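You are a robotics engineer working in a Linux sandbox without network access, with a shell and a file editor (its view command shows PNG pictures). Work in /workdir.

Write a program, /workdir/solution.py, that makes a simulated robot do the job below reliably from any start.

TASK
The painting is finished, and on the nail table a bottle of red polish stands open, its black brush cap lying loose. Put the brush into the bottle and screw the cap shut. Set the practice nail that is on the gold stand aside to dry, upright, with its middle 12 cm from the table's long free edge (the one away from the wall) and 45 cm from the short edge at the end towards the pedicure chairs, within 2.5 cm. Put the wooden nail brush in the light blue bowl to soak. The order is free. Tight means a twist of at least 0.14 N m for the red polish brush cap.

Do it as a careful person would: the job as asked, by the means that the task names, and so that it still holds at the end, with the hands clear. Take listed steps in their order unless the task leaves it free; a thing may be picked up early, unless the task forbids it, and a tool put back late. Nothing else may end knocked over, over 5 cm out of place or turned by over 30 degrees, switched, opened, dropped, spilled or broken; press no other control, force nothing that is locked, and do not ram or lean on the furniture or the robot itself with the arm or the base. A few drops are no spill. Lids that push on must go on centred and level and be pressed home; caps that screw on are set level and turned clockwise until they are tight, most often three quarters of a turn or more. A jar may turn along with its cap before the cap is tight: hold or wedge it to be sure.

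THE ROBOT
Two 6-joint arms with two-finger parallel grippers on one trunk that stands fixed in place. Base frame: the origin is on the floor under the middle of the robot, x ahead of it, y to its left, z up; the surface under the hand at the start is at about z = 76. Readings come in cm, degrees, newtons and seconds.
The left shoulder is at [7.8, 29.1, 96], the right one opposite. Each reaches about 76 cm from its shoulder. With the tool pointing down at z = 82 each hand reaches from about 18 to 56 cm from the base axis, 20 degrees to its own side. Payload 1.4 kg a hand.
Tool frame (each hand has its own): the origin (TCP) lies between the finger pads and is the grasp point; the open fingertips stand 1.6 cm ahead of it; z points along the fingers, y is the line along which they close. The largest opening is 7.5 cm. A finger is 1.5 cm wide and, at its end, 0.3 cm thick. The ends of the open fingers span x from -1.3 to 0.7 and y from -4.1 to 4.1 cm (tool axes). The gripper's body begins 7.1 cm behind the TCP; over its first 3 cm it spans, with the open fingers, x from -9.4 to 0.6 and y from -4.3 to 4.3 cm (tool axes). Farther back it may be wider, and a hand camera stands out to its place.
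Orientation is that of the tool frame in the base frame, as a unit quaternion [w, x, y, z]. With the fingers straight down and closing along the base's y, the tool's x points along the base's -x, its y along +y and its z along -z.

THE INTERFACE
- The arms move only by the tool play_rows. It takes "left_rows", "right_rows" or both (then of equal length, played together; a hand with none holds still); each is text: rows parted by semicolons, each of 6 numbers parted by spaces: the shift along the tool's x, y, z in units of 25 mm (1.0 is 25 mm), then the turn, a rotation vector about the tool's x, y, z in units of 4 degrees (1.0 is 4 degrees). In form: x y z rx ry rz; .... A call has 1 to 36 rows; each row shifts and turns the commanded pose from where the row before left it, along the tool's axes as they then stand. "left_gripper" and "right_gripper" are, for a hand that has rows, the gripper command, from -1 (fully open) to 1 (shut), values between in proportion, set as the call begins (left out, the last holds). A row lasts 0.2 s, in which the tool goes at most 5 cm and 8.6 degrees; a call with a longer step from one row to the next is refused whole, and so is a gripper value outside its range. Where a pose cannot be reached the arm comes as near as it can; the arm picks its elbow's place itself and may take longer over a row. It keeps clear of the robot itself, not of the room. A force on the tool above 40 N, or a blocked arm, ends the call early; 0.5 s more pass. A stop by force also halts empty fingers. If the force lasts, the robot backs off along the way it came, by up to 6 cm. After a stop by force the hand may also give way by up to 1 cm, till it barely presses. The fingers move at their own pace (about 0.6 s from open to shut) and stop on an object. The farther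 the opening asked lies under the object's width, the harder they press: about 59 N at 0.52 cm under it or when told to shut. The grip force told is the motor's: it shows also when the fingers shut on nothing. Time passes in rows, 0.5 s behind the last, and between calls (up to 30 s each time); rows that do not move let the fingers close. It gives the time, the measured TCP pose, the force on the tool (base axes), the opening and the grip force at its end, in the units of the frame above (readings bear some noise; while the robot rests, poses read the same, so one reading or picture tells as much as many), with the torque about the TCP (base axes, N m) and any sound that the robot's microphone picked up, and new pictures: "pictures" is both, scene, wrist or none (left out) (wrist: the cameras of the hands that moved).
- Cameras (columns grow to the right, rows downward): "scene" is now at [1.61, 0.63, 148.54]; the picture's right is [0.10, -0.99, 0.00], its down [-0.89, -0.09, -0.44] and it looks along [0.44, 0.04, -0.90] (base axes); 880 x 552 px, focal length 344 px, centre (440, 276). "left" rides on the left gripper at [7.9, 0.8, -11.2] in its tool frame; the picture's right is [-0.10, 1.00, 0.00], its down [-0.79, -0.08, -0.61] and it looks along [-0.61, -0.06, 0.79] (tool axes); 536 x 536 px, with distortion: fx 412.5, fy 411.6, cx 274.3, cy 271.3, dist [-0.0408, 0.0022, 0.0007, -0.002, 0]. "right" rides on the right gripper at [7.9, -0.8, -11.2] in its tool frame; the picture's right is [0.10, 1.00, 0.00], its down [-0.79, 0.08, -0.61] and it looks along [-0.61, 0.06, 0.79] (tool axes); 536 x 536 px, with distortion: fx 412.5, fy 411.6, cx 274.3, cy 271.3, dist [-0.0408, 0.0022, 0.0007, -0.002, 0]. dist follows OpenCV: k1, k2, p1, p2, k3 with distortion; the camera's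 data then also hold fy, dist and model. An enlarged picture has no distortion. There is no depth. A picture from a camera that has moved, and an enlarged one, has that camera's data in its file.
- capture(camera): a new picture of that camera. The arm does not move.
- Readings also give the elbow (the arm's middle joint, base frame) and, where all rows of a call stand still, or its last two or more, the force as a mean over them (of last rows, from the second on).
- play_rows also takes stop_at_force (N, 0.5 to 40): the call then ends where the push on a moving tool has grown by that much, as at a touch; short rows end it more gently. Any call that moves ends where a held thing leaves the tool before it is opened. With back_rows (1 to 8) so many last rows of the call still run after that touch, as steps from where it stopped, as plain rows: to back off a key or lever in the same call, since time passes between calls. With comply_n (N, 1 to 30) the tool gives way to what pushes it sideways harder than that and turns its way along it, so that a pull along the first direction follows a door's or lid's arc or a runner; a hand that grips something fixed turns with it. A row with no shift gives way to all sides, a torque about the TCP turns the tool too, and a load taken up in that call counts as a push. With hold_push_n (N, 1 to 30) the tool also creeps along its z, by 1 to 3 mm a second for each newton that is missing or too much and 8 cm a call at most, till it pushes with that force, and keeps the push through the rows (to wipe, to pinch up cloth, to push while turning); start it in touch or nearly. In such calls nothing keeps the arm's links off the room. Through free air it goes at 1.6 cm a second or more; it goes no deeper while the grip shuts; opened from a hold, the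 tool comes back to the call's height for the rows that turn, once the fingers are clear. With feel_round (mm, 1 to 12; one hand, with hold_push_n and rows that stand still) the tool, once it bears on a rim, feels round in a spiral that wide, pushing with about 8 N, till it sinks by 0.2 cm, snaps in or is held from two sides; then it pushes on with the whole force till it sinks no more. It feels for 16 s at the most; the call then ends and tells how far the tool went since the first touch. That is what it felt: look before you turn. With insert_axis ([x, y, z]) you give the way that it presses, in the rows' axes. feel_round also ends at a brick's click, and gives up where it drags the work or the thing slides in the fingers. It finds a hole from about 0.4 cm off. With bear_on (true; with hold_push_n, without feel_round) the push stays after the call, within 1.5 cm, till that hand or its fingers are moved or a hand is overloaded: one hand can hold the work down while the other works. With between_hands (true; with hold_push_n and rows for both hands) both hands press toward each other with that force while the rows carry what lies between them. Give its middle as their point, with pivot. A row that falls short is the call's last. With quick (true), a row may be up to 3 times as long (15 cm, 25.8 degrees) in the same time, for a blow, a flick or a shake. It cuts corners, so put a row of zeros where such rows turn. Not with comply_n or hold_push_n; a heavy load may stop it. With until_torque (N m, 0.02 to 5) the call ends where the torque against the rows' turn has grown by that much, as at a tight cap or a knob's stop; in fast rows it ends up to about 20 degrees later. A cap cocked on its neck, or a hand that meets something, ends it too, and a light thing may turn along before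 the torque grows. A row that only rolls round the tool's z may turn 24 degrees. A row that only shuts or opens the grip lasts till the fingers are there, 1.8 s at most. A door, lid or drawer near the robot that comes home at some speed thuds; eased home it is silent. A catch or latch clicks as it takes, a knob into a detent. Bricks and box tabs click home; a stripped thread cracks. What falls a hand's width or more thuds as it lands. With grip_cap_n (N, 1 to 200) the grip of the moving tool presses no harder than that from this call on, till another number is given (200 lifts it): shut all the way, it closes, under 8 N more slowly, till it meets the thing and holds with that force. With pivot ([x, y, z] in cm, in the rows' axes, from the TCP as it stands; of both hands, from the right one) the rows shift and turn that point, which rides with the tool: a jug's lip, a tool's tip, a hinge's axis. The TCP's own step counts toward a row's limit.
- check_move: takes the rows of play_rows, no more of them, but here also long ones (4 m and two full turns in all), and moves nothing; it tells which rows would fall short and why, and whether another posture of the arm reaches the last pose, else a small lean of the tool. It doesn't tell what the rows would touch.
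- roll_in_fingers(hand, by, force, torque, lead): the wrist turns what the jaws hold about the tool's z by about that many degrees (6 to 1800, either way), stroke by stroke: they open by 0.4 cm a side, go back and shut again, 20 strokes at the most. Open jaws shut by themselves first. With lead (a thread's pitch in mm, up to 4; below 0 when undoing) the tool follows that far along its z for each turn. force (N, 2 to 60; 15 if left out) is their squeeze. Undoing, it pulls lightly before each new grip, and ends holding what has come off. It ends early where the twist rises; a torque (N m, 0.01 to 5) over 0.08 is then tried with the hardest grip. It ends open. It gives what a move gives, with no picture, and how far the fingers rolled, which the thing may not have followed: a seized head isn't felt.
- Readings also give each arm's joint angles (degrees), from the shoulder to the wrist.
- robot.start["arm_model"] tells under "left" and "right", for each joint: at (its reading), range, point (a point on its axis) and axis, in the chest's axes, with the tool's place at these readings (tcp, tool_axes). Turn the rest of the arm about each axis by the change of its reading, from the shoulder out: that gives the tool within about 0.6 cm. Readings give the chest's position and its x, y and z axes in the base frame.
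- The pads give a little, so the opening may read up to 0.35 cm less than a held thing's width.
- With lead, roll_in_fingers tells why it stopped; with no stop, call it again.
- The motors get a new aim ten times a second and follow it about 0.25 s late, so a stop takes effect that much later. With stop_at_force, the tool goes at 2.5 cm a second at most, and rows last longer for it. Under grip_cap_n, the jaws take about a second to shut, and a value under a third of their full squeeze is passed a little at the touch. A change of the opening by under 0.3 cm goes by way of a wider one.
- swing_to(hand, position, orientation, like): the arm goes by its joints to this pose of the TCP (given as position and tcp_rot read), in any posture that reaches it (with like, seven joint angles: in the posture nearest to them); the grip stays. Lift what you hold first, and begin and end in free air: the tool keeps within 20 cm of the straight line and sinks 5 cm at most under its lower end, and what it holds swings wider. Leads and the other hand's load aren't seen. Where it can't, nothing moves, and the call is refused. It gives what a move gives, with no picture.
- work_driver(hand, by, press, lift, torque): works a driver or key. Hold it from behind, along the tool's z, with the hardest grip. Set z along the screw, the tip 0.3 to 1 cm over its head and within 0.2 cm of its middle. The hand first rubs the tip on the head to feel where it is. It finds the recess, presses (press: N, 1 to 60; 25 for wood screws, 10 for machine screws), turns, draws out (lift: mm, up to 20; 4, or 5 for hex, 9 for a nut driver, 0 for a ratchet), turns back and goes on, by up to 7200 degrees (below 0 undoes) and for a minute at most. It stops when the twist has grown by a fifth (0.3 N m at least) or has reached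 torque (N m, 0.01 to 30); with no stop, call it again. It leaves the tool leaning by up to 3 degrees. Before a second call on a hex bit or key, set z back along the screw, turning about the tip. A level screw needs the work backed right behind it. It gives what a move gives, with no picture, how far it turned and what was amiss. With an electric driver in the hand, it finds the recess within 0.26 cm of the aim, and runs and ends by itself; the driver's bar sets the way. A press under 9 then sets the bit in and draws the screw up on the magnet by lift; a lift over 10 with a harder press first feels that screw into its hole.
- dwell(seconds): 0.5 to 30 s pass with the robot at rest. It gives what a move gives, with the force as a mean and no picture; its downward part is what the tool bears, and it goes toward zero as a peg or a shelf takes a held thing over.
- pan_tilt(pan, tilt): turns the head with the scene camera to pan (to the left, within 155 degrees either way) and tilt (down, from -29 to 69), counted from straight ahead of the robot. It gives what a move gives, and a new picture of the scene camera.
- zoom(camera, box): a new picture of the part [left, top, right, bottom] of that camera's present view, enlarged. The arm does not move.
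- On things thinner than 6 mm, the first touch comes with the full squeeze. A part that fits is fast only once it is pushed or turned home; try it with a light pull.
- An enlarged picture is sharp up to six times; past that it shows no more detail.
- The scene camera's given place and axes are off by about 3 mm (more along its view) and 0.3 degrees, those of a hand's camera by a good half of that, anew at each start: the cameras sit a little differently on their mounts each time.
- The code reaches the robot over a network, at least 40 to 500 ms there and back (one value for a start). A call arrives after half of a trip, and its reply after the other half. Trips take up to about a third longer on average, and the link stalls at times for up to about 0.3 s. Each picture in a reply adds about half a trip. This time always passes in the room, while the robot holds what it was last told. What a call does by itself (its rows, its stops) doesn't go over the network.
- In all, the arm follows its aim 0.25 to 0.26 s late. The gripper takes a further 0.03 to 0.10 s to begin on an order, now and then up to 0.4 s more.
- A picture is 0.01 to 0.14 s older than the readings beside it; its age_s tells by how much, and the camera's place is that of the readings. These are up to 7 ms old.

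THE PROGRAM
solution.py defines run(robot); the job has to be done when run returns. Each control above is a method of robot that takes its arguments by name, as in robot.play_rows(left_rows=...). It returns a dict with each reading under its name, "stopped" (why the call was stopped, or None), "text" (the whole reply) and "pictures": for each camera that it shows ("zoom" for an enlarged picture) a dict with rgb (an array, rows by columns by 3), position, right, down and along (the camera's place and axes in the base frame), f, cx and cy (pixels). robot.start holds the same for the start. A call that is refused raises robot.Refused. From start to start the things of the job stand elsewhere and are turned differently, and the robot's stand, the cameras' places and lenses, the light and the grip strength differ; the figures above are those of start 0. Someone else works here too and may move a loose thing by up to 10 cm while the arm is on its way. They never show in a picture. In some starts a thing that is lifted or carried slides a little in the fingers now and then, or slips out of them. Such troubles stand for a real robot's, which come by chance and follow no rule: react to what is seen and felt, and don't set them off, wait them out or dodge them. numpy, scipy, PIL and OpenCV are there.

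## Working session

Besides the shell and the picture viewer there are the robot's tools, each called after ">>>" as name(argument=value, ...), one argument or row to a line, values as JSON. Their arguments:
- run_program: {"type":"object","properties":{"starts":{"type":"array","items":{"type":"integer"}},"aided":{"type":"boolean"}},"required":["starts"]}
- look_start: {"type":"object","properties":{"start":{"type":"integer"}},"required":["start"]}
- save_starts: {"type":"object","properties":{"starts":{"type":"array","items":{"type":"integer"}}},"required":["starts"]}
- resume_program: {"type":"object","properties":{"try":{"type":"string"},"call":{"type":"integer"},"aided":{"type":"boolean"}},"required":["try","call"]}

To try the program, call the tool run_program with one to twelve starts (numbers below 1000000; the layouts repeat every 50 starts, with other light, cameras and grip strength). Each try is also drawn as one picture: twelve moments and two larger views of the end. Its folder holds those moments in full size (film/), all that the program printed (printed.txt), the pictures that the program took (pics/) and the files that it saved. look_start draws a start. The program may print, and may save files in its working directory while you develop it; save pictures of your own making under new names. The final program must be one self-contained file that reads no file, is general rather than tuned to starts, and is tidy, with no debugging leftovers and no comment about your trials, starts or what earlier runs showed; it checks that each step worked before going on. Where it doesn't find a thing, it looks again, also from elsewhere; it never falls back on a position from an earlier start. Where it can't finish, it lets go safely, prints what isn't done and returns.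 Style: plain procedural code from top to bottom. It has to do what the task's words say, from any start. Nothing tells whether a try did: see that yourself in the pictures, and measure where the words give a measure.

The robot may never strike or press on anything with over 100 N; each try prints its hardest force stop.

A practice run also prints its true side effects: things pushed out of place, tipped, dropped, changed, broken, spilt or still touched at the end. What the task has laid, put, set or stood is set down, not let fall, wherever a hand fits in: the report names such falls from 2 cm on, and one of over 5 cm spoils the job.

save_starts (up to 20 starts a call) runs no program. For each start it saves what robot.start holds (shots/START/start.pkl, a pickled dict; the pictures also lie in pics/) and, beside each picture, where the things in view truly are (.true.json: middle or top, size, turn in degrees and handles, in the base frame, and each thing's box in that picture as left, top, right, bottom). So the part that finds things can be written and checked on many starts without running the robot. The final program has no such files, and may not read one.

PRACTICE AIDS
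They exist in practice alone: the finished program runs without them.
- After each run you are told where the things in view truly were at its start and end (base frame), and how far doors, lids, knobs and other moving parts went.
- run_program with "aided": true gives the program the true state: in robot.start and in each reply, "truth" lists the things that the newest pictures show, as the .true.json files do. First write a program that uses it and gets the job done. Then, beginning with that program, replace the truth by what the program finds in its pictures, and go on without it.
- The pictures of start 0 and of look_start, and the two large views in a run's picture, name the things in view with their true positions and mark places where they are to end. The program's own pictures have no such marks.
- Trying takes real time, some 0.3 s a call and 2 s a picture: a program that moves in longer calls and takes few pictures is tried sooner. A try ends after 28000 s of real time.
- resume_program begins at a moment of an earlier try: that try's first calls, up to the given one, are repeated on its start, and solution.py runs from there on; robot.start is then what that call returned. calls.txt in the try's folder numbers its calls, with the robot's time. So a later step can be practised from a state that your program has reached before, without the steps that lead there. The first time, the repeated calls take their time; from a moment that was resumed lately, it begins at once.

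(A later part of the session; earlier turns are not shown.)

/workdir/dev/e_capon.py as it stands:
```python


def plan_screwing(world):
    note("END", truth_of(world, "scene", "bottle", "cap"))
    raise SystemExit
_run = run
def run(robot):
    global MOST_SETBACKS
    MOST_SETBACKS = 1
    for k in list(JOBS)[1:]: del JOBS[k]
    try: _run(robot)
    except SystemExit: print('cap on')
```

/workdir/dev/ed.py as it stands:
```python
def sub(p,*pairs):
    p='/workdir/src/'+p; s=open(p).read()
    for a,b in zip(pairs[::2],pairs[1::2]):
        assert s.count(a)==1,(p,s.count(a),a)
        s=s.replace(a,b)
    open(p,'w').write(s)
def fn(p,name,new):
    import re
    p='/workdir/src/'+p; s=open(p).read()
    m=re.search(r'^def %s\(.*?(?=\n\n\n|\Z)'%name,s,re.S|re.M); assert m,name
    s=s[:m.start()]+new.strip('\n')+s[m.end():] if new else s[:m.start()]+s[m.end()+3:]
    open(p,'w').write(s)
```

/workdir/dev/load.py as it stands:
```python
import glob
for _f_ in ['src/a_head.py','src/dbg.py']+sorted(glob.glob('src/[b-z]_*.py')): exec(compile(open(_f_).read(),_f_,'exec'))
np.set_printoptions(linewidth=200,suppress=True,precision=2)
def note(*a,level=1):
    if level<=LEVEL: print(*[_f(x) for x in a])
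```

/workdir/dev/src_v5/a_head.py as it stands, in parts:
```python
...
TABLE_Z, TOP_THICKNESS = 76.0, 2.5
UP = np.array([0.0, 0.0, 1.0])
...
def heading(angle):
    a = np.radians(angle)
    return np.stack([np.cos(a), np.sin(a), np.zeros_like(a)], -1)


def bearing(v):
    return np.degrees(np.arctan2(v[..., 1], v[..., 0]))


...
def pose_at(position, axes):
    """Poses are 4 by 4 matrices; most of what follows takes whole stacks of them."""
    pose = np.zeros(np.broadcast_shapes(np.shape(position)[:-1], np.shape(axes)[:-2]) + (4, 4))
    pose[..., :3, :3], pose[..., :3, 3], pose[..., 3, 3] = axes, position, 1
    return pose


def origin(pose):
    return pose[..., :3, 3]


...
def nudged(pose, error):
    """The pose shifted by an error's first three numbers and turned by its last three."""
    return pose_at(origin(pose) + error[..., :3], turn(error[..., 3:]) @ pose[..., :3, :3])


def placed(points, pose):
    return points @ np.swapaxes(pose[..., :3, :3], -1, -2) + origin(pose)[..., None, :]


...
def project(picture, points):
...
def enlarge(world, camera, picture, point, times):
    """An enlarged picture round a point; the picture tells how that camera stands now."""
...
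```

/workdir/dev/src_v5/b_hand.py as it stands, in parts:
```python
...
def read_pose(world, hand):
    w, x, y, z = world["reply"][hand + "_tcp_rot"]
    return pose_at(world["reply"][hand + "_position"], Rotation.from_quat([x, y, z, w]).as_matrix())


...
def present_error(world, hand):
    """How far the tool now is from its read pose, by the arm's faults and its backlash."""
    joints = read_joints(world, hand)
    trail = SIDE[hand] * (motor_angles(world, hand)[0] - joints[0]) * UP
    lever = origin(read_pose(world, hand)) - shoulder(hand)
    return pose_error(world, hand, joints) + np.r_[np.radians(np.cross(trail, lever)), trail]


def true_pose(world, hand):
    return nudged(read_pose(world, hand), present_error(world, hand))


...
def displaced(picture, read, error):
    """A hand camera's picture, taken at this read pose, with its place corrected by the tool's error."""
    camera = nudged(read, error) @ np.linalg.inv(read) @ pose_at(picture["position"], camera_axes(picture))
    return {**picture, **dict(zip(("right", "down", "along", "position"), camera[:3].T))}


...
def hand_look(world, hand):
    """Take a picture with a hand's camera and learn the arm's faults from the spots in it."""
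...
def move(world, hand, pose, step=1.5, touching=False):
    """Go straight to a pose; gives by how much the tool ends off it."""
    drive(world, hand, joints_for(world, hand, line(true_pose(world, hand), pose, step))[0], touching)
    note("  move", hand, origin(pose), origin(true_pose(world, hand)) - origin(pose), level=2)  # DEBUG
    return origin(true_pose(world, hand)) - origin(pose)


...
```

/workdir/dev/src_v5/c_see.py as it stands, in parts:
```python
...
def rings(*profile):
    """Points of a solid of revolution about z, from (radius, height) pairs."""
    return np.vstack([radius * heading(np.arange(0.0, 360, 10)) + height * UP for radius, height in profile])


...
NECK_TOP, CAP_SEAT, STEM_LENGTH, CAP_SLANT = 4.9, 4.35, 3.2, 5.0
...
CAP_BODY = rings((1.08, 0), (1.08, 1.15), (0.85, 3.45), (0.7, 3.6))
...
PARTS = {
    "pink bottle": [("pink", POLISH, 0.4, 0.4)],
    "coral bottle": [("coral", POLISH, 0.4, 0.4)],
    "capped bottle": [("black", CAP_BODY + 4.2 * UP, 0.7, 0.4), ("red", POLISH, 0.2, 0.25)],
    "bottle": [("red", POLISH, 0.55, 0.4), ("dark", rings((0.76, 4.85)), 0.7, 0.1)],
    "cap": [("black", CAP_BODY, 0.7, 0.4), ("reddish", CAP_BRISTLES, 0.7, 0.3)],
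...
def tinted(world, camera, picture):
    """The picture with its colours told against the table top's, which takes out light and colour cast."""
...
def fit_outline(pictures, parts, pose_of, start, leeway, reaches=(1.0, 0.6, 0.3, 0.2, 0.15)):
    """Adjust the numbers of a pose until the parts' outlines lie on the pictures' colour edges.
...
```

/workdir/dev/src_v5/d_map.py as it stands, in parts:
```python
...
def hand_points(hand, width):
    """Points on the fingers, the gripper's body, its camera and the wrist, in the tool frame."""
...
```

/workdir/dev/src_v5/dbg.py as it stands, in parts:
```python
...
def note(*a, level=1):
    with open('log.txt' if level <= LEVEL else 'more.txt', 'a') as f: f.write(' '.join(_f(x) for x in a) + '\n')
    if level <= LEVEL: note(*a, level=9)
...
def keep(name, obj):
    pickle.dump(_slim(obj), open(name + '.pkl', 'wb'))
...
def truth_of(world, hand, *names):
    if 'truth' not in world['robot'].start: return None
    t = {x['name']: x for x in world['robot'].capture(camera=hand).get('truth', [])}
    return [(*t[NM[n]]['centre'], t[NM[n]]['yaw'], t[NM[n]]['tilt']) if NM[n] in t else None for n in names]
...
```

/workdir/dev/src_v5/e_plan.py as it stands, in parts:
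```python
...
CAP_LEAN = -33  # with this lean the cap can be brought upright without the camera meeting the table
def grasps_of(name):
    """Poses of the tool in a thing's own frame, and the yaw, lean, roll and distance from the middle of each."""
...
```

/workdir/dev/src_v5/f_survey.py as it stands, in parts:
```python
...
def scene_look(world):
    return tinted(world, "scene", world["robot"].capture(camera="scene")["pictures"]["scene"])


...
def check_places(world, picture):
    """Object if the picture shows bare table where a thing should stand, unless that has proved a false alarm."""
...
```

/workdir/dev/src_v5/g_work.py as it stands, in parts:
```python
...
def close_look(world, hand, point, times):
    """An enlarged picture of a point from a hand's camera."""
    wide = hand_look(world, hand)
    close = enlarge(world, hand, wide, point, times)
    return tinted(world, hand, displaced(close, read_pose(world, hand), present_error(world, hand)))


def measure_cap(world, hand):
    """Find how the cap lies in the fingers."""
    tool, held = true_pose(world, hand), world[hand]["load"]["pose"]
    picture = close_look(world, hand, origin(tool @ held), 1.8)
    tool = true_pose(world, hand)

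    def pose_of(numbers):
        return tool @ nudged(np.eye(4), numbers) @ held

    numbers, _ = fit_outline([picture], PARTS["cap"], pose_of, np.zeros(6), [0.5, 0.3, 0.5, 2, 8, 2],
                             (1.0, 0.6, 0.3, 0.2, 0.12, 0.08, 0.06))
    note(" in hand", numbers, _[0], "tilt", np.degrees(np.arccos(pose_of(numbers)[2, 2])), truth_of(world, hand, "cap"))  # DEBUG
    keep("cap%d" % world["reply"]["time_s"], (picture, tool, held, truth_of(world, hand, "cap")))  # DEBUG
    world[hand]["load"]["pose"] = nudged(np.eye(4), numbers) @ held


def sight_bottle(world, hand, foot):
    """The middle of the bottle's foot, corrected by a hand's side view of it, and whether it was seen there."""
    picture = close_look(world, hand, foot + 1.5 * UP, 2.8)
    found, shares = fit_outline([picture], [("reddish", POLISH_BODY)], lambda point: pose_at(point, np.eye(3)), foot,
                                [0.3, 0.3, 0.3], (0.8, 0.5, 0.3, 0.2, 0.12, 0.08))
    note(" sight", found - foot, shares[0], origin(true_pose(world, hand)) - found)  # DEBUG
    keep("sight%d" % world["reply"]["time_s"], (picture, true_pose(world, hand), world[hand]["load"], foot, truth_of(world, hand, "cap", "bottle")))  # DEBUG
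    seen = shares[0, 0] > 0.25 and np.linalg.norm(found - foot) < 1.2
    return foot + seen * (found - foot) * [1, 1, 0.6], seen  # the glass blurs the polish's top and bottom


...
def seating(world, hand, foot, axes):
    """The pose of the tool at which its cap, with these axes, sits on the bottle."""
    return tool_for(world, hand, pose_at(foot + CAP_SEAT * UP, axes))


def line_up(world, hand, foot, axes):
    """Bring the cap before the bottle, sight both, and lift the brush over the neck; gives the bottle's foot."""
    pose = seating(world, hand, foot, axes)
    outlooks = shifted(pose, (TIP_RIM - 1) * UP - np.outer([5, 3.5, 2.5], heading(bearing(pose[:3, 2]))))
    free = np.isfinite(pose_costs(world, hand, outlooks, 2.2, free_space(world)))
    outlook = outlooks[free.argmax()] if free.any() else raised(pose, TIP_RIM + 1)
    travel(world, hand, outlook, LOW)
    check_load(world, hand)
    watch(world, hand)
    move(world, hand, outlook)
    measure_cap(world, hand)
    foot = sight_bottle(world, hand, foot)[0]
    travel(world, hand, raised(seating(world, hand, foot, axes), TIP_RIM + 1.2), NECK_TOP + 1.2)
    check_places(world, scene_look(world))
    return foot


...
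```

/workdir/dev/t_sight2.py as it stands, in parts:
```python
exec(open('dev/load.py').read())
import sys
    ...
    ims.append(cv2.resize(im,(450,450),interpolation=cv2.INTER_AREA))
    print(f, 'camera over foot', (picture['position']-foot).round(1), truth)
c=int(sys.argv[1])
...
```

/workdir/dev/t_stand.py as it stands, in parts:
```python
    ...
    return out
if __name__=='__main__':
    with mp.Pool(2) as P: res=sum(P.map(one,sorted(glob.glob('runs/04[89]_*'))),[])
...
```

View /workdir/pics/a.png

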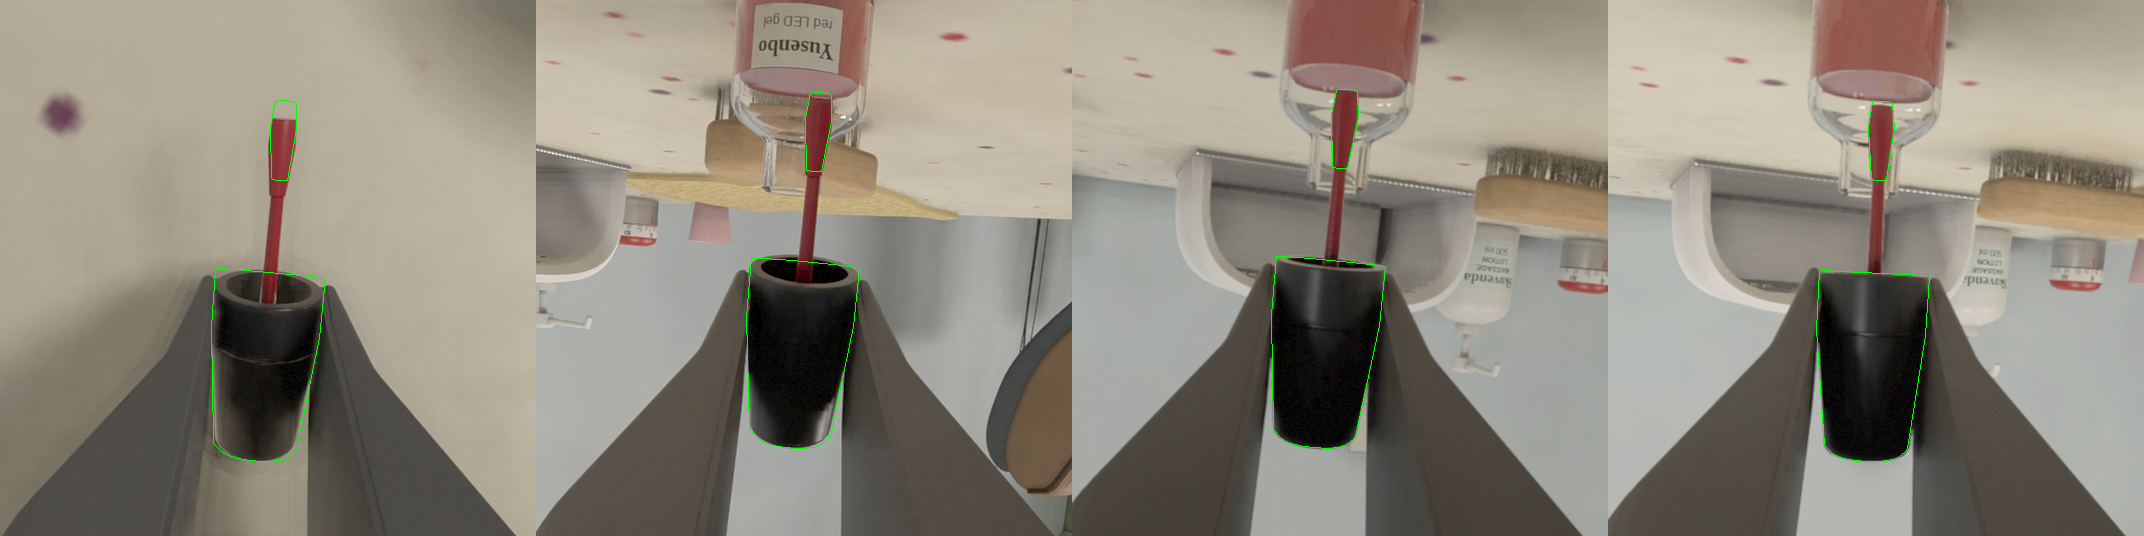

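```bash
cd /workdir; cat > dev/t_cap2.py <<'EOF'
exec(open('dev/load.py').read())
import sys, re
from multiprocessing import Pool
def fit(picture, tool, held):
    def pose_of(n): return tool@nudged(np.eye(4),n)@held
    near = 1.05*heading(bearing(placed(picture["position"][None], np.linalg.inv(tool@held))[0]))
    parts=[("black",CAP_BODY),("reddish",rings((0.12,-0.6),(0.12,-1.7))),("reddish",rings((0.11,0),(0.11,-0.2))+near),("reddish",rings((0.17,-3.1),(0.17,-STEM_LENGTH)))]
    numbers, shares = fit_outline([picture], parts, pose_of, np.zeros(6), [0.5, 0.3, 0.5, 2, 10, 2],(1.0, 0.6, 0.3, 0.2, 0.12, 0.08, 0.06))
    old = fit_outline([picture], PARTS['cap'], pose_of, np.zeros(6), [0.5, 0.3, 0.5, 2, 8, 2],(1.0, 0.6, 0.3, 0.2, 0.12, 0.08, 0.06))[0]
    return numbers, shares, parts, pose_of, old
def one(f):
    picture,tool,held,truth=pickle.load(open(f,'rb'))
    picture['colours']=picture['colours'].astype(np.float32)
    n,s,parts,pose_of,old=fit(picture,tool,held)
    im=picture['rgb'][...,::-1].copy()
    im=(255*(im/255.)**0.6).astype(np.uint8)
    im=cv2.resize(im,None,fx=2,fy=2)
    for c,pts,*_ in parts:
        h=cv2.convexHull(np.round(2*(project(picture,placed(pts,pose_of(n))))+.5).astype(np.int32))
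        cv2.polylines(im,[h],True,(0,255,0),1)
    im=im[120:980,380:700].copy(); cv2.putText(im,f[5:],(3,15),0,0.5,(0,255,255))
    fw=heading(bearing(tool[:3,2]))
    def tilt(n): return np.degrees(np.arccos(pose_of(n)[2,2]))
    def lean(n): z=(np.linalg.inv(tool)@pose_of(n))[:3,2]; return np.degrees(np.arctan2(z[2],-z[0]))
    tip=lambda n: placed(np.array([[0,0,-3.2]]),pose_of(n))[0]
    return f,n,s[0],tilt(n),tilt(old),lean(n),lean(old),truth and truth[0] and truth[0][4],(tip(n)-tip(old))@fw,(origin(pose_of(n))-origin(pose_of(old)))@fw,im
if __name__=='__main__':
    with Pool(8) as p: R=p.map(one,sys.argv[1:])
    for r in R: print(r[0][5:],r[1],r[2],'tilt %.1f old %.1f lean %.1f old %.1f true %s dtip %.2f drim %.2f'%r[3:10])
    if len(R)<=12:
        ims=[r[-1] for r in R]
        while len(ims)%6 and len(ims)>6: ims.append(ims[0]*0)
        cv2.imwrite('pics/a.png',np.vstack([np.hstack(ims[i:i+6]) for i in range(0,len(ims),6)]))
EOF
python3 dev/t_cap2.py runs/05[79]_*/cap*.pkl;  python3 dev/t_cap2.py runs/060_start2025/cap{122,129}.pkl runs/056_start2023/cap1*.pkl runs/059_start2023/cap1*.pkl
```

```text
057_start1049/cap157.pkl [-0.15 -0.35 -0.12  0.62 -1.69 -0.22] [0.47 0.83 0.7  0.53] tilt 93.6 old 93.6 lean -29.7 old -29.6 true 95 dtip 0.00 drim 0.00
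057_start1049/cap171.pkl [ 0.18 -0.15  0.02  0.11 -0.12  0.31] [0.59 0.81 0.75 0.41] tilt 0.4 old 0.3 lean -29.8 old -29.7 true 1 dtip -0.01 drim -0.01
057_start2004/cap122.pkl [-0.29  0.11 -0.31 -1.13 -1.06  1.15] [0.27 0.83 0.73 0.52] tilt 94.0 old 94.1 lean -29.0 old -28.9 true 95 dtip -0.00 drim -0.00
057_start2004/cap131.pkl [ 0.18 -0.1  -0.27 -0.62  1.48  0.86] [0.28 0.81 0.75 0.48] tilt 2.0 old 1.9 lean -27.5 old -27.6 true 2 dtip -0.21 drim -0.20
057_start2011/cap139.pkl [-0.21 -0.09  0.04  0.14 -1.15 -0.03] [0.58 0.81 0.73 0.5 ] tilt 94.1 old 92.8 lean -29.1 old -30.5 true 96 dtip -0.02 drim -0.02
057_start2011/cap147.pkl [-0.02  0.03 -0.1  -0.09  2.07  0.05] [0.53 0.81 0.73 0.41] tilt 2.2 old 0.7 lean -28.5 old -30.0 true 4 dtip -0.12 drim -0.04
057_start2012/cap159.pkl [-0.14 -0.03  0.16  0.36 -1.57 -0.42] [0.3  0.81 0.73 0.52] tilt 93.5 old 92.3 lean -29.6 old -30.8 true 96 dtip -0.05 drim -0.05
057_start2012/cap172.pkl [-0.04 -0.15  0.06  0.4   2.64 -0.11] [0.55 0.83 0.73 0.08] tilt 2.9 old 1.1 lean -28.1 old -30.0 true 5 dtip -0.12 drim -0.02
057_start2013/cap116.pkl [-0.11  0.22 -0.13 -0.16 -0.5   0.01] [0.52 0.83 0.73 0.52] tilt 95.1 old 95.3 lean -28.5 old -28.3 true 96 dtip 0.00 drim 0.00
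057_start2013/cap125.pkl [ 0.01 -0.18 -0.08  0.46 -1.42 -0.23] [0.44 0.83 0.73 0.5 ] tilt 1.6 old 0.7 lean -29.7 old -28.1 true 1 dtip 0.07 drim -0.02
057_start2014/cap139.pkl [-0.2   0.05 -0.03 -0.14 -1.59  0.21] [0.5  0.83 0.73 0.5 ] tilt 94.0 old 93.1 lean -29.6 old -30.5 true 96 dtip -0.01 drim -0.01
057_start2014/cap149.pkl [-0.15  0.06  0.03  0.03  0.5  -0.21] [0.55 0.8  0.73 0.47] tilt 0.5 old 0.9 lean -30.0 old -30.8 true 2 dtip -0.05 drim -0.00
057_start2019/cap191.pkl [-0.02  0.05  0.01 -0.52 -1.78  0.71] [0.59 0.83 0.73 0.55] tilt 93.9 old 94.4 lean -29.8 old -29.3 true 96 dtip 0.01 drim 0.01
057_start2019/cap201.pkl [ 0.   -0.07 -0.04  0.16 -0.44 -0.13] [0.14 0.66 0.73 0.61] tilt 0.4 old 0.3 lean -29.8 old -29.6 true 1 dtip -0.01 drim -0.02
057_start2023/cap122.pkl [-0.2   0.01 -0.03  0.25 -1.4  -0.33] [0.55 0.83 0.72 0.64] tilt 94.1 old 93.1 lean -29.4 old -30.4 true 96 dtip -0.01 drim -0.01
057_start2023/cap132.pkl [ 0.13 -0.03  0.04  0.1   1.67 -0.1 ] [0.58 0.83 0.73 0.64] tilt 1.8 old 0.1 lean -28.7 old -30.5 true 3 dtip -0.12 drim -0.02
059_start1049/cap159.pkl [-0.19 -0.31 -0.11  0.22 -2.26  0.36] [0.5  0.83 0.73 0.52] tilt 93.0 old 93.1 lean -30.3 old -30.2 true 94 dtip 0.00 drim 0.00
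059_start1049/cap175.pkl [ 0.08 -0.11 -0.11  0.09 -0.61  0.15] [0.61 0.81 0.73 0.53] tilt 0.7 old 0.7 lean -30.8 old -30.8 true 1 dtip -0.01 drim -0.01
059_start2004/cap147.pkl [ 0.05  0.08 -0.03 -0.3  -1.    0.14] [0.55 0.83 0.72 0.5 ] tilt 93.2 old 93.7 lean -29.0 old -28.4 true 95 dtip 0.01 drim 0.01
059_start2004/cap157.pkl [ 0.04 -0.08 -0.04 -0.   -0.59  0.3 ] [0.64 0.81 0.75 0.41] tilt 0.2 old 0.8 lean -29.0 old -28.1 true 2 dtip 0.05 drim -0.00
059_start2011/cap140.pkl [-0.01 -0.12  0.1   0.85  0.02 -1.01] [0.55 0.81 0.73 0.52] tilt 95.2 old 94.3 lean -28.0 old -28.9 true 96 dtip -0.01 drim -0.01
059_start2011/cap149.pkl [-0.07  0.09  0.   -0.16 -0.4  -0.1 ] [0.59 0.81 0.73 0.56] tilt 0.8 old 1.3 lean -29.3 old -29.8 true 2 dtip -0.04 drim -0.01
059_start2012/cap159.pkl [-0.33 -0.05  0.14 -0.23 -1.62  0.51] [0.45 0.83 0.72 0.53] tilt 93.9 old 93.8 lean -29.6 old -29.7 true 96 dtip -0.03 drim -0.03
059_start2012/cap173.pkl [ 0.01 -0.08  0.05  0.01  0.54  0.13] [0.53 0.81 0.73 0.5 ] tilt 0.4 old 0.3 lean -29.2 old -29.8 true 2 dtip -0.05 drim -0.01
059_start2013/cap119.pkl [-0.1   0.18 -0.1  -0.48 -1.05  0.42] [0.59 0.83 0.73 0.67] tilt 93.8 old 93.1 lean -29.0 old -29.7 true 95 dtip -0.01 drim -0.01
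059_start2013/cap128.pkl [-0.07 -0.13 -0.06 -0.02 -0.61  0.31] [0.56 0.83 0.73 0.67] tilt 0.8 old 1.7 lean -30.3 old -31.2 true 2 dtip -0.04 drim 0.00
059_start2014/cap142.pkl [-0.05  0.11  0.08 -0.46 -1.5   0.49] [0.53 0.83 0.73 0.59] tilt 93.9 old 93.2 lean -29.5 old -30.2 true 96 dtip -0.02 drim -0.02
059_start2014/cap152.pkl [-0.14 -0.    0.01  0.12  1.13 -0.1 ] [0.61 0.83 0.67 0.61] tilt 0.9 old 0.5 lean -29.1 old -30.1 true 3 dtip -0.07 drim -0.01
059_start2019/cap192.pkl [-0.05  0.02  0.01 -0.25 -1.71  0.33] [0.61 0.83 0.73 0.55] tilt 93.7 old 94.6 lean -29.7 old -28.8 true 96 dtip 0.01 drim 0.01
059_start2019/cap203.pkl [ 0.04 -0.06 -0.15 -0.11  1.12 -0.14] [0.44 0.81 0.73 0.22] tilt 1.3 old 0.3 lean -27.7 old -29.2 true 1 dtip -0.29 drim -0.21
059_start2023/cap123.pkl [-0.19  0.12  0.05  0.7  -2.49 -0.71] [0.42 0.83 0.73 0.52] tilt 92.7 old 92.7 lean -30.5 old -30.4 true 94 dtip 0.00 drim 0.00
059_start2023/cap133.pkl [ 0.    0.03 -0.14  0.67  2.14 -0.85] [0.44 0.81 0.73 0.41] tilt 2.4 old 1.5 lean -28.3 old -29.7 true 2 dtip -0.21 drim -0.13
060_start2025/cap122.pkl [-0.54 -0.02 -0.2   0.07  6.41  0.65] [0.02 0.83 0.73 0.5 ] tilt 101.9 old 94.5 lean -21.6 old -28.9 true None dtip -0.47 drim -0.41
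060_start2025/cap129.pkl [-0.12  0.04  0.09  0.22 11.71 -0.1 ] [0.36 0.83 0.33 0.44] tilt 11.8 old 2.1 lean -17.2 old -27.0 true None dtip -0.85 drim -0.31
056_start2023/cap125.pkl [-0.2   0.12  0.09 -0.52 -1.28  0.55] [0.47 0.83 0.73 0.56] tilt 94.0 old 93.4 lean -29.3 old -29.9 true None dtip -0.02 drim -0.01
056_start2023/cap134.pkl [ 0.06 -0.15  0.07  0.34  4.36 -0.29] [0.56 0.83 0.72 0.44] tilt 4.2 old 1.7 lean -25.5 old -28.0 true None dtip -0.17 drim -0.03
059_start2023/cap123.pkl [-0.19  0.12  0.05  0.7  -2.49 -0.71] [0.42 0.83 0.73 0.52] tilt 92.7 old 92.7 lean -30.5 old -30.4 true 94 dtip 0.00 drim 0.00
059_start2023/cap133.pkl [ 0.    0.03 -0.14  0.67  2.14 -0.85] [0.44 0.81 0.73 0.41] tilt 2.4 old 1.5 lean -28.3 old -29.7 true 2 dtip -0.21 drim -0.13
```

View /workdir/pics/a.png

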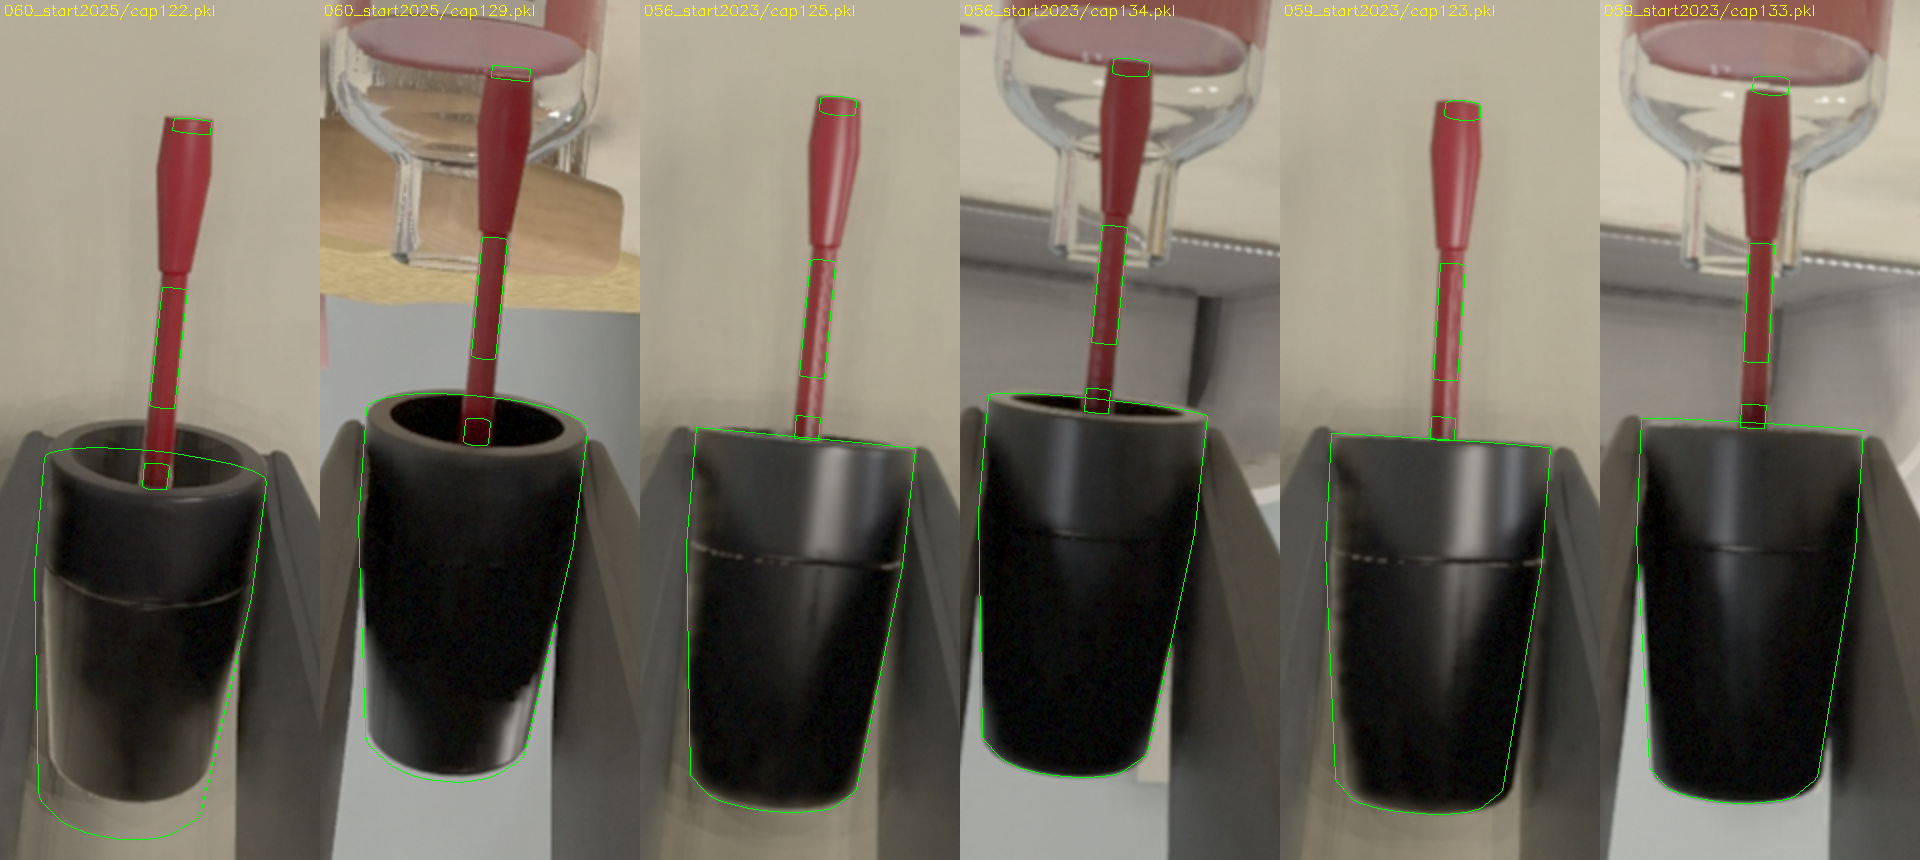

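```bash
cd /workdir; sed -n 1,110p src/d_map.py; python3 - <<'EOF'
exec(open('dev/load.py').read())
g,k=grasps_of('cap'); g=g[(k==[180,CAP_LEAN,0,0]).all(1)][0]
held=np.linalg.inv(g)
for p in (-10,-5,-2,0,2,4,6,8,10,14):
    h=nudged(np.eye(4),np.array([0,0,0,0,p,0.]))@held
    tool=pose_at([40,0,TABLE_Z+CAP_SEAT],np.eye(3))@np.linalg.inv(h)
    print(p,placed(hand_points('right',2.2),tool)[:,2].min()-TABLE_Z, origin(tool))
EOF
```

```text
# ---------------------------------------------------------------- what is in the way

CELL, MAP_CORNER, MAP_SHAPE, MAP_LEVELS = 0.5, np.array([-40.0, -115.0]), (270, 460), 36
PLATE, PLATE_HEIGHT = np.array([[-8, -41], [-8, 41], [16, 41], [16, -41]]), 13.5  # the arms stand on it
# A finger's cross-sections in the tool frame: z, its least x, and its thickness.
FINGER = np.array([(-7.1, -9.6, 2.8), (-5.7, -9.6, 2.6), (-4, -5.2, 2.3),
                   (-2, -3.5, 1.5), (0, -2, 0.75), (1.6, -0.7, 0.3)])


def cell_of(points):
    return np.clip(np.round((points[..., :2] - MAP_CORNER) / CELL), 0, np.array(MAP_SHAPE) - 1).astype(np.int32)


def solids_of(name, place):
    return [placed(points, resting_pose(name, *place)) for points in SOLIDS[name]]


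def clutter_heights(world, views):
    """How high anything but the known things may stand on each cell, judged by what it hides of the table."""
    ground = grid_points(MAP_CORNER, MAP_SHAPE, 1 / CELL)
    known = [points for name, place in world["things"].items() for points in solids_of(name, place)]
    known.append(np.c_[PLATE, np.full(4, TABLE_Z + PLATE_HEIGHT)])
    masks = []
    for view in views:
        hidden = (paint(view, "table") < 0) & (paint(view, "towel") < 0) & ~silhouette(view, known, 0.7)
        masks.append(ndimage.binary_opening(ndimage.binary_closing(hidden), iterations=2).astype(np.float32))
    heights, blocked = np.zeros(MAP_SHAPE), table_margin(world, ground) > 1.5
    for level in range(28):
        for view, mask in zip(views, masks):
            blocked &= sample(mask, project(view, ground + level * CELL * UP)) > 0.5
        heights += CELL * blocked
    labels, count = ndimage.label(heights > 0)
    index = np.arange(count + 1)
    areas = ndimage.sum(heights > 0, labels, index) * CELL ** 2
    eye = views[0]["position"]
    steepness = (eye[2] - TABLE_Z) / np.maximum(np.linalg.norm(ground[..., :2] - eye[:2], axis=2), 1)
    tallest = np.clip(ndimage.maximum(heights, labels, index)[labels] - 2.5 * steepness, 2.8, 11)
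    return np.clip(heights + 1, 2.8, tallest) * (areas[labels] > 3)


def footprint(points):
    mask = np.zeros(MAP_SHAPE, np.uint8)
    return cv2.fillConvexPoly(mask, cv2.convexHull(np.ascontiguousarray(cell_of(points)[:, ::-1])), 1) > 0


def free_space(world, *leave_out):
    """For each level and cell, how far it is to the nearest thing but those named."""
    things = {name: place for name, place in world["things"].items() if name not in leave_out}
    heights = np.maximum(world["clutter"], (PLATE_HEIGHT + 1.5) * footprint(PLATE))
    for name in things.keys() - {"bowl"}:
        for points in solids_of(name, things[name]):
            heights = np.maximum(heights, (points[:, 2].max() - TABLE_Z) * footprint(points))
    levels = CELL * np.arange(MAP_LEVELS)[:, None, None]
    free = heights <= levels
    if "bowl" in things:
        radii = distance(grid_points(MAP_CORNER, MAP_SHAPE, 1 / CELL), things["bowl"])
        free &= (radii > np.interp(levels, [0, 2, 5.5, 6], [4.5, 6.4, 7.0, 0])) | ((radii < 5.6) & (levels > 1))
    aside = np.array([cv2.distanceTransform(level.astype(np.uint8), cv2.DIST_L2, 5) for level in free])
    aside = CELL * aside.clip(0, 40)
    space = aside.copy()
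    for above in range(1, 8):
        space[above:] = np.minimum(space[above:], np.hypot(aside[:-above], above * CELL))
    return space - CELL / 2


def clearance(space, points):
    """The least distance of each set of points from the things on the table."""
    cells = cell_of(points)
    levels = np.clip(np.round((points[..., 2] - TABLE_Z) / CELL), 0, MAP_LEVELS - 1).astype(int)
    return space[levels, cells[..., 0], cells[..., 1]].min(-1)


def box_points(x, y, z, step=1.5):
    spans = [np.linspace(a, b, int(np.ceil(abs(b - a) / step)) + 1) for a, b in (x, y, z)]
    points = np.stack(np.meshgrid(*spans), -1).reshape(-1, 3)
    return points[((points == points.min(0)) | (points == points.max(0))).any(1)]


def skin_points(name):
    """Points all over a thing, in its own frame."""
    skins = []
    for points in SOLIDS[name]:
        widest = points[np.hypot(*points[:, :2].T).argmax(), 2]
        outline = points[points[:, 2] == widest][::2] * [1, 1, 0]
        outline = np.vstack([outline * [share, 1, 1] for share in ((1, 0.6, 0.2) if name == "brush" else (1,))])
        skins += [outline + height * UP for height in np.linspace(points[:, 2].min(), points[:, 2].max(), 3)]
    return np.vstack(skins)


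def hand_points(hand, width):
    """Points on the fingers, the gripper's body, its camera and the wrist, in the tool frame."""
    camera = 0.85 * SIDE[hand]
    parts = [box_points((-9.6, 0.6), (-4.5, 4.5), (-10.1, -7.1), 2.3),
             box_points((7.3, 10.1), (camera - 1.4, camera + 1.4), (-13.7, -10.9)),
             box_points((1, 6), (camera, camera), (-12.4, -12.4)),
             rings((3.3, -13), (5, -16), (5, -20))[::3] - [CRANK, 0, 0]]
    for z in (-8.8, -7.1, -5.7, -4, -2.6, -1.3, 0, 0.8, 1.6):
        least, thick = np.interp(z, FINGER[:, 0], FINGER[:, 1]), np.interp(z, FINGER[:, 0], FINGER[:, 2])
        parts += [box_points((least, 0.7), (side * width / 2, side * (width / 2 + thick)), (z, z)) for side in (1, -1)]
    return np.vstack(parts)


def hand_cloud(hand, poses, points):
    """Where points of the tool frame lie at these poses, along with the motor that juts out from the wrist."""
    _, pivots, hinges = forward(hand, inverse(hand, poses)[0])
    across, outward = hinges[:, 3], SIDE[hand] * hinges[:, 4]
    motor = pose_at(pivots[:, 4], np.stack([across, np.cross(outward, across), outward], -1))
    return np.concatenate([placed(points, poses), placed(rings((3.8, 4), (3.8, 7), (3.8, 9.8))[::3], motor)], 1)


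-10 4.265431416139293 [40.66  0.   81.8 ]
-5 3.2680900496000618 [40.66  0.   81.8 ]
-2 2.5052407259622242 [40.66  0.   81.8 ]
0 2.0015666506760965 [40.66  0.   81.8 ]
2 1.502522936564418 [40.66  0.   81.8 ]
4 1.0087175915210054 [40.66  0.   81.8 ]
6 0.520752241293934 [40.66  0.   81.8 ]
8 0.039221396497168826 [40.66  0.   81.8 ]
10 -0.43528827170906936 [40.66  0.   81.8 ]
14 -1.3609408691661287 [40.66  0.   81.8 ]
```

```bash
cd /workdir; python3 - <<'EOF'
exec(open('/workdir/dev/ed.py').read())
fn('g_work.py','measure_cap','''
def measure_cap(world, hand):
    """Find how the cap lies in the fingers. How it has swung shows in where its near rim cuts off the stem."""
    tool, load = read_pose(world, hand), world[hand]["load"]
    cap = tool @ load["pose"]
    wide = world["robot"].capture(camera=hand)["pictures"][hand]
    picture = tinted(world, hand, enlarge(world, hand, wide, origin(cap), 1.8))
    rim = 1.05 * heading(bearing((picture["position"] - origin(cap)) @ cap[:3, :3]))
    parts = [("black", CAP_BODY), ("reddish", rim + rings((0.11, -0.04), (0.11, -0.25))),
             ("reddish", rings((0.12, -0.6), (0.12, -1.7))), ("reddish", rings((0.17, -3.1), (0.17, -STEM_LENGTH)))]

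    def pose_of(numbers):
        return tool @ nudged(np.eye(4), numbers) @ load["pose"]

    numbers, _ = fit_outline([picture], parts, pose_of, np.zeros(6), [0.5, 0.3, 0.5, 2, 10, 2],
                             (1.0, 0.6, 0.3, 0.2, 0.12, 0.08, 0.06))
    keep("cap%d" % world["reply"]["time_s"], (displaced(picture, tool, present_error(world, hand)), true_pose(world, hand), load["pose"], truth_of(world, hand, "cap")))  # DEBUG
    load["pose"] = nudged(np.eye(4), numbers) @ load["pose"]
    note(" in hand", numbers, _[0], "tilt", np.degrees(np.arccos((true_pose(world, hand) @ load["pose"])[2, 2])), "low", placed(hand_points(hand, 2.2), seating(world, hand, np.zeros(3), np.eye(3)))[:, 2].min(), truth_of(world, hand, "cap"))  # DEBUG
    if placed(hand_points(hand, 2.2), seating(world, hand, np.zeros(3), np.eye(3)))[:, 2].min() < 0.5:
        raise RuntimeError("the cap has swung so far in the fingers that the hand would meet the table")
''')
sub('g_work.py','''    move(world, hand, outlook)
    measure_cap(world, hand)
''','''    move(world, hand, outlook)
''','''    check_places(world, scene_look(world))
    return foot
''','''    measure_cap(world, hand)
    check_places(world, scene_look(world))
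    return foot
''')
s=open('/workdir/src/g_work.py').read()
import re
seat=re.search(r'def seating.*?\n\n\n',s,re.S).group(0)
s=s.replace(seat,'')
cl=re.search(r'def close_look.*?\n\n\n',s,re.S).group(0)
s=s.replace(cl,seat)
s=s.replace('''    picture = close_look(world, hand, foot + 1.5 * UP, 2.8)
''','''    close = enlarge(world, hand, hand_look(world, hand), foot + 1.5 * UP, 2.8)
    picture = tinted(world, hand, displaced(close, read_pose(world, hand), present_error(world, hand)))
''')
open('/workdir/src/g_work.py','w').write(s)
EOF
grep -n close_look src/*.py; dev/mk.sh dev/e_capon.py
```

```text
(no output)
```

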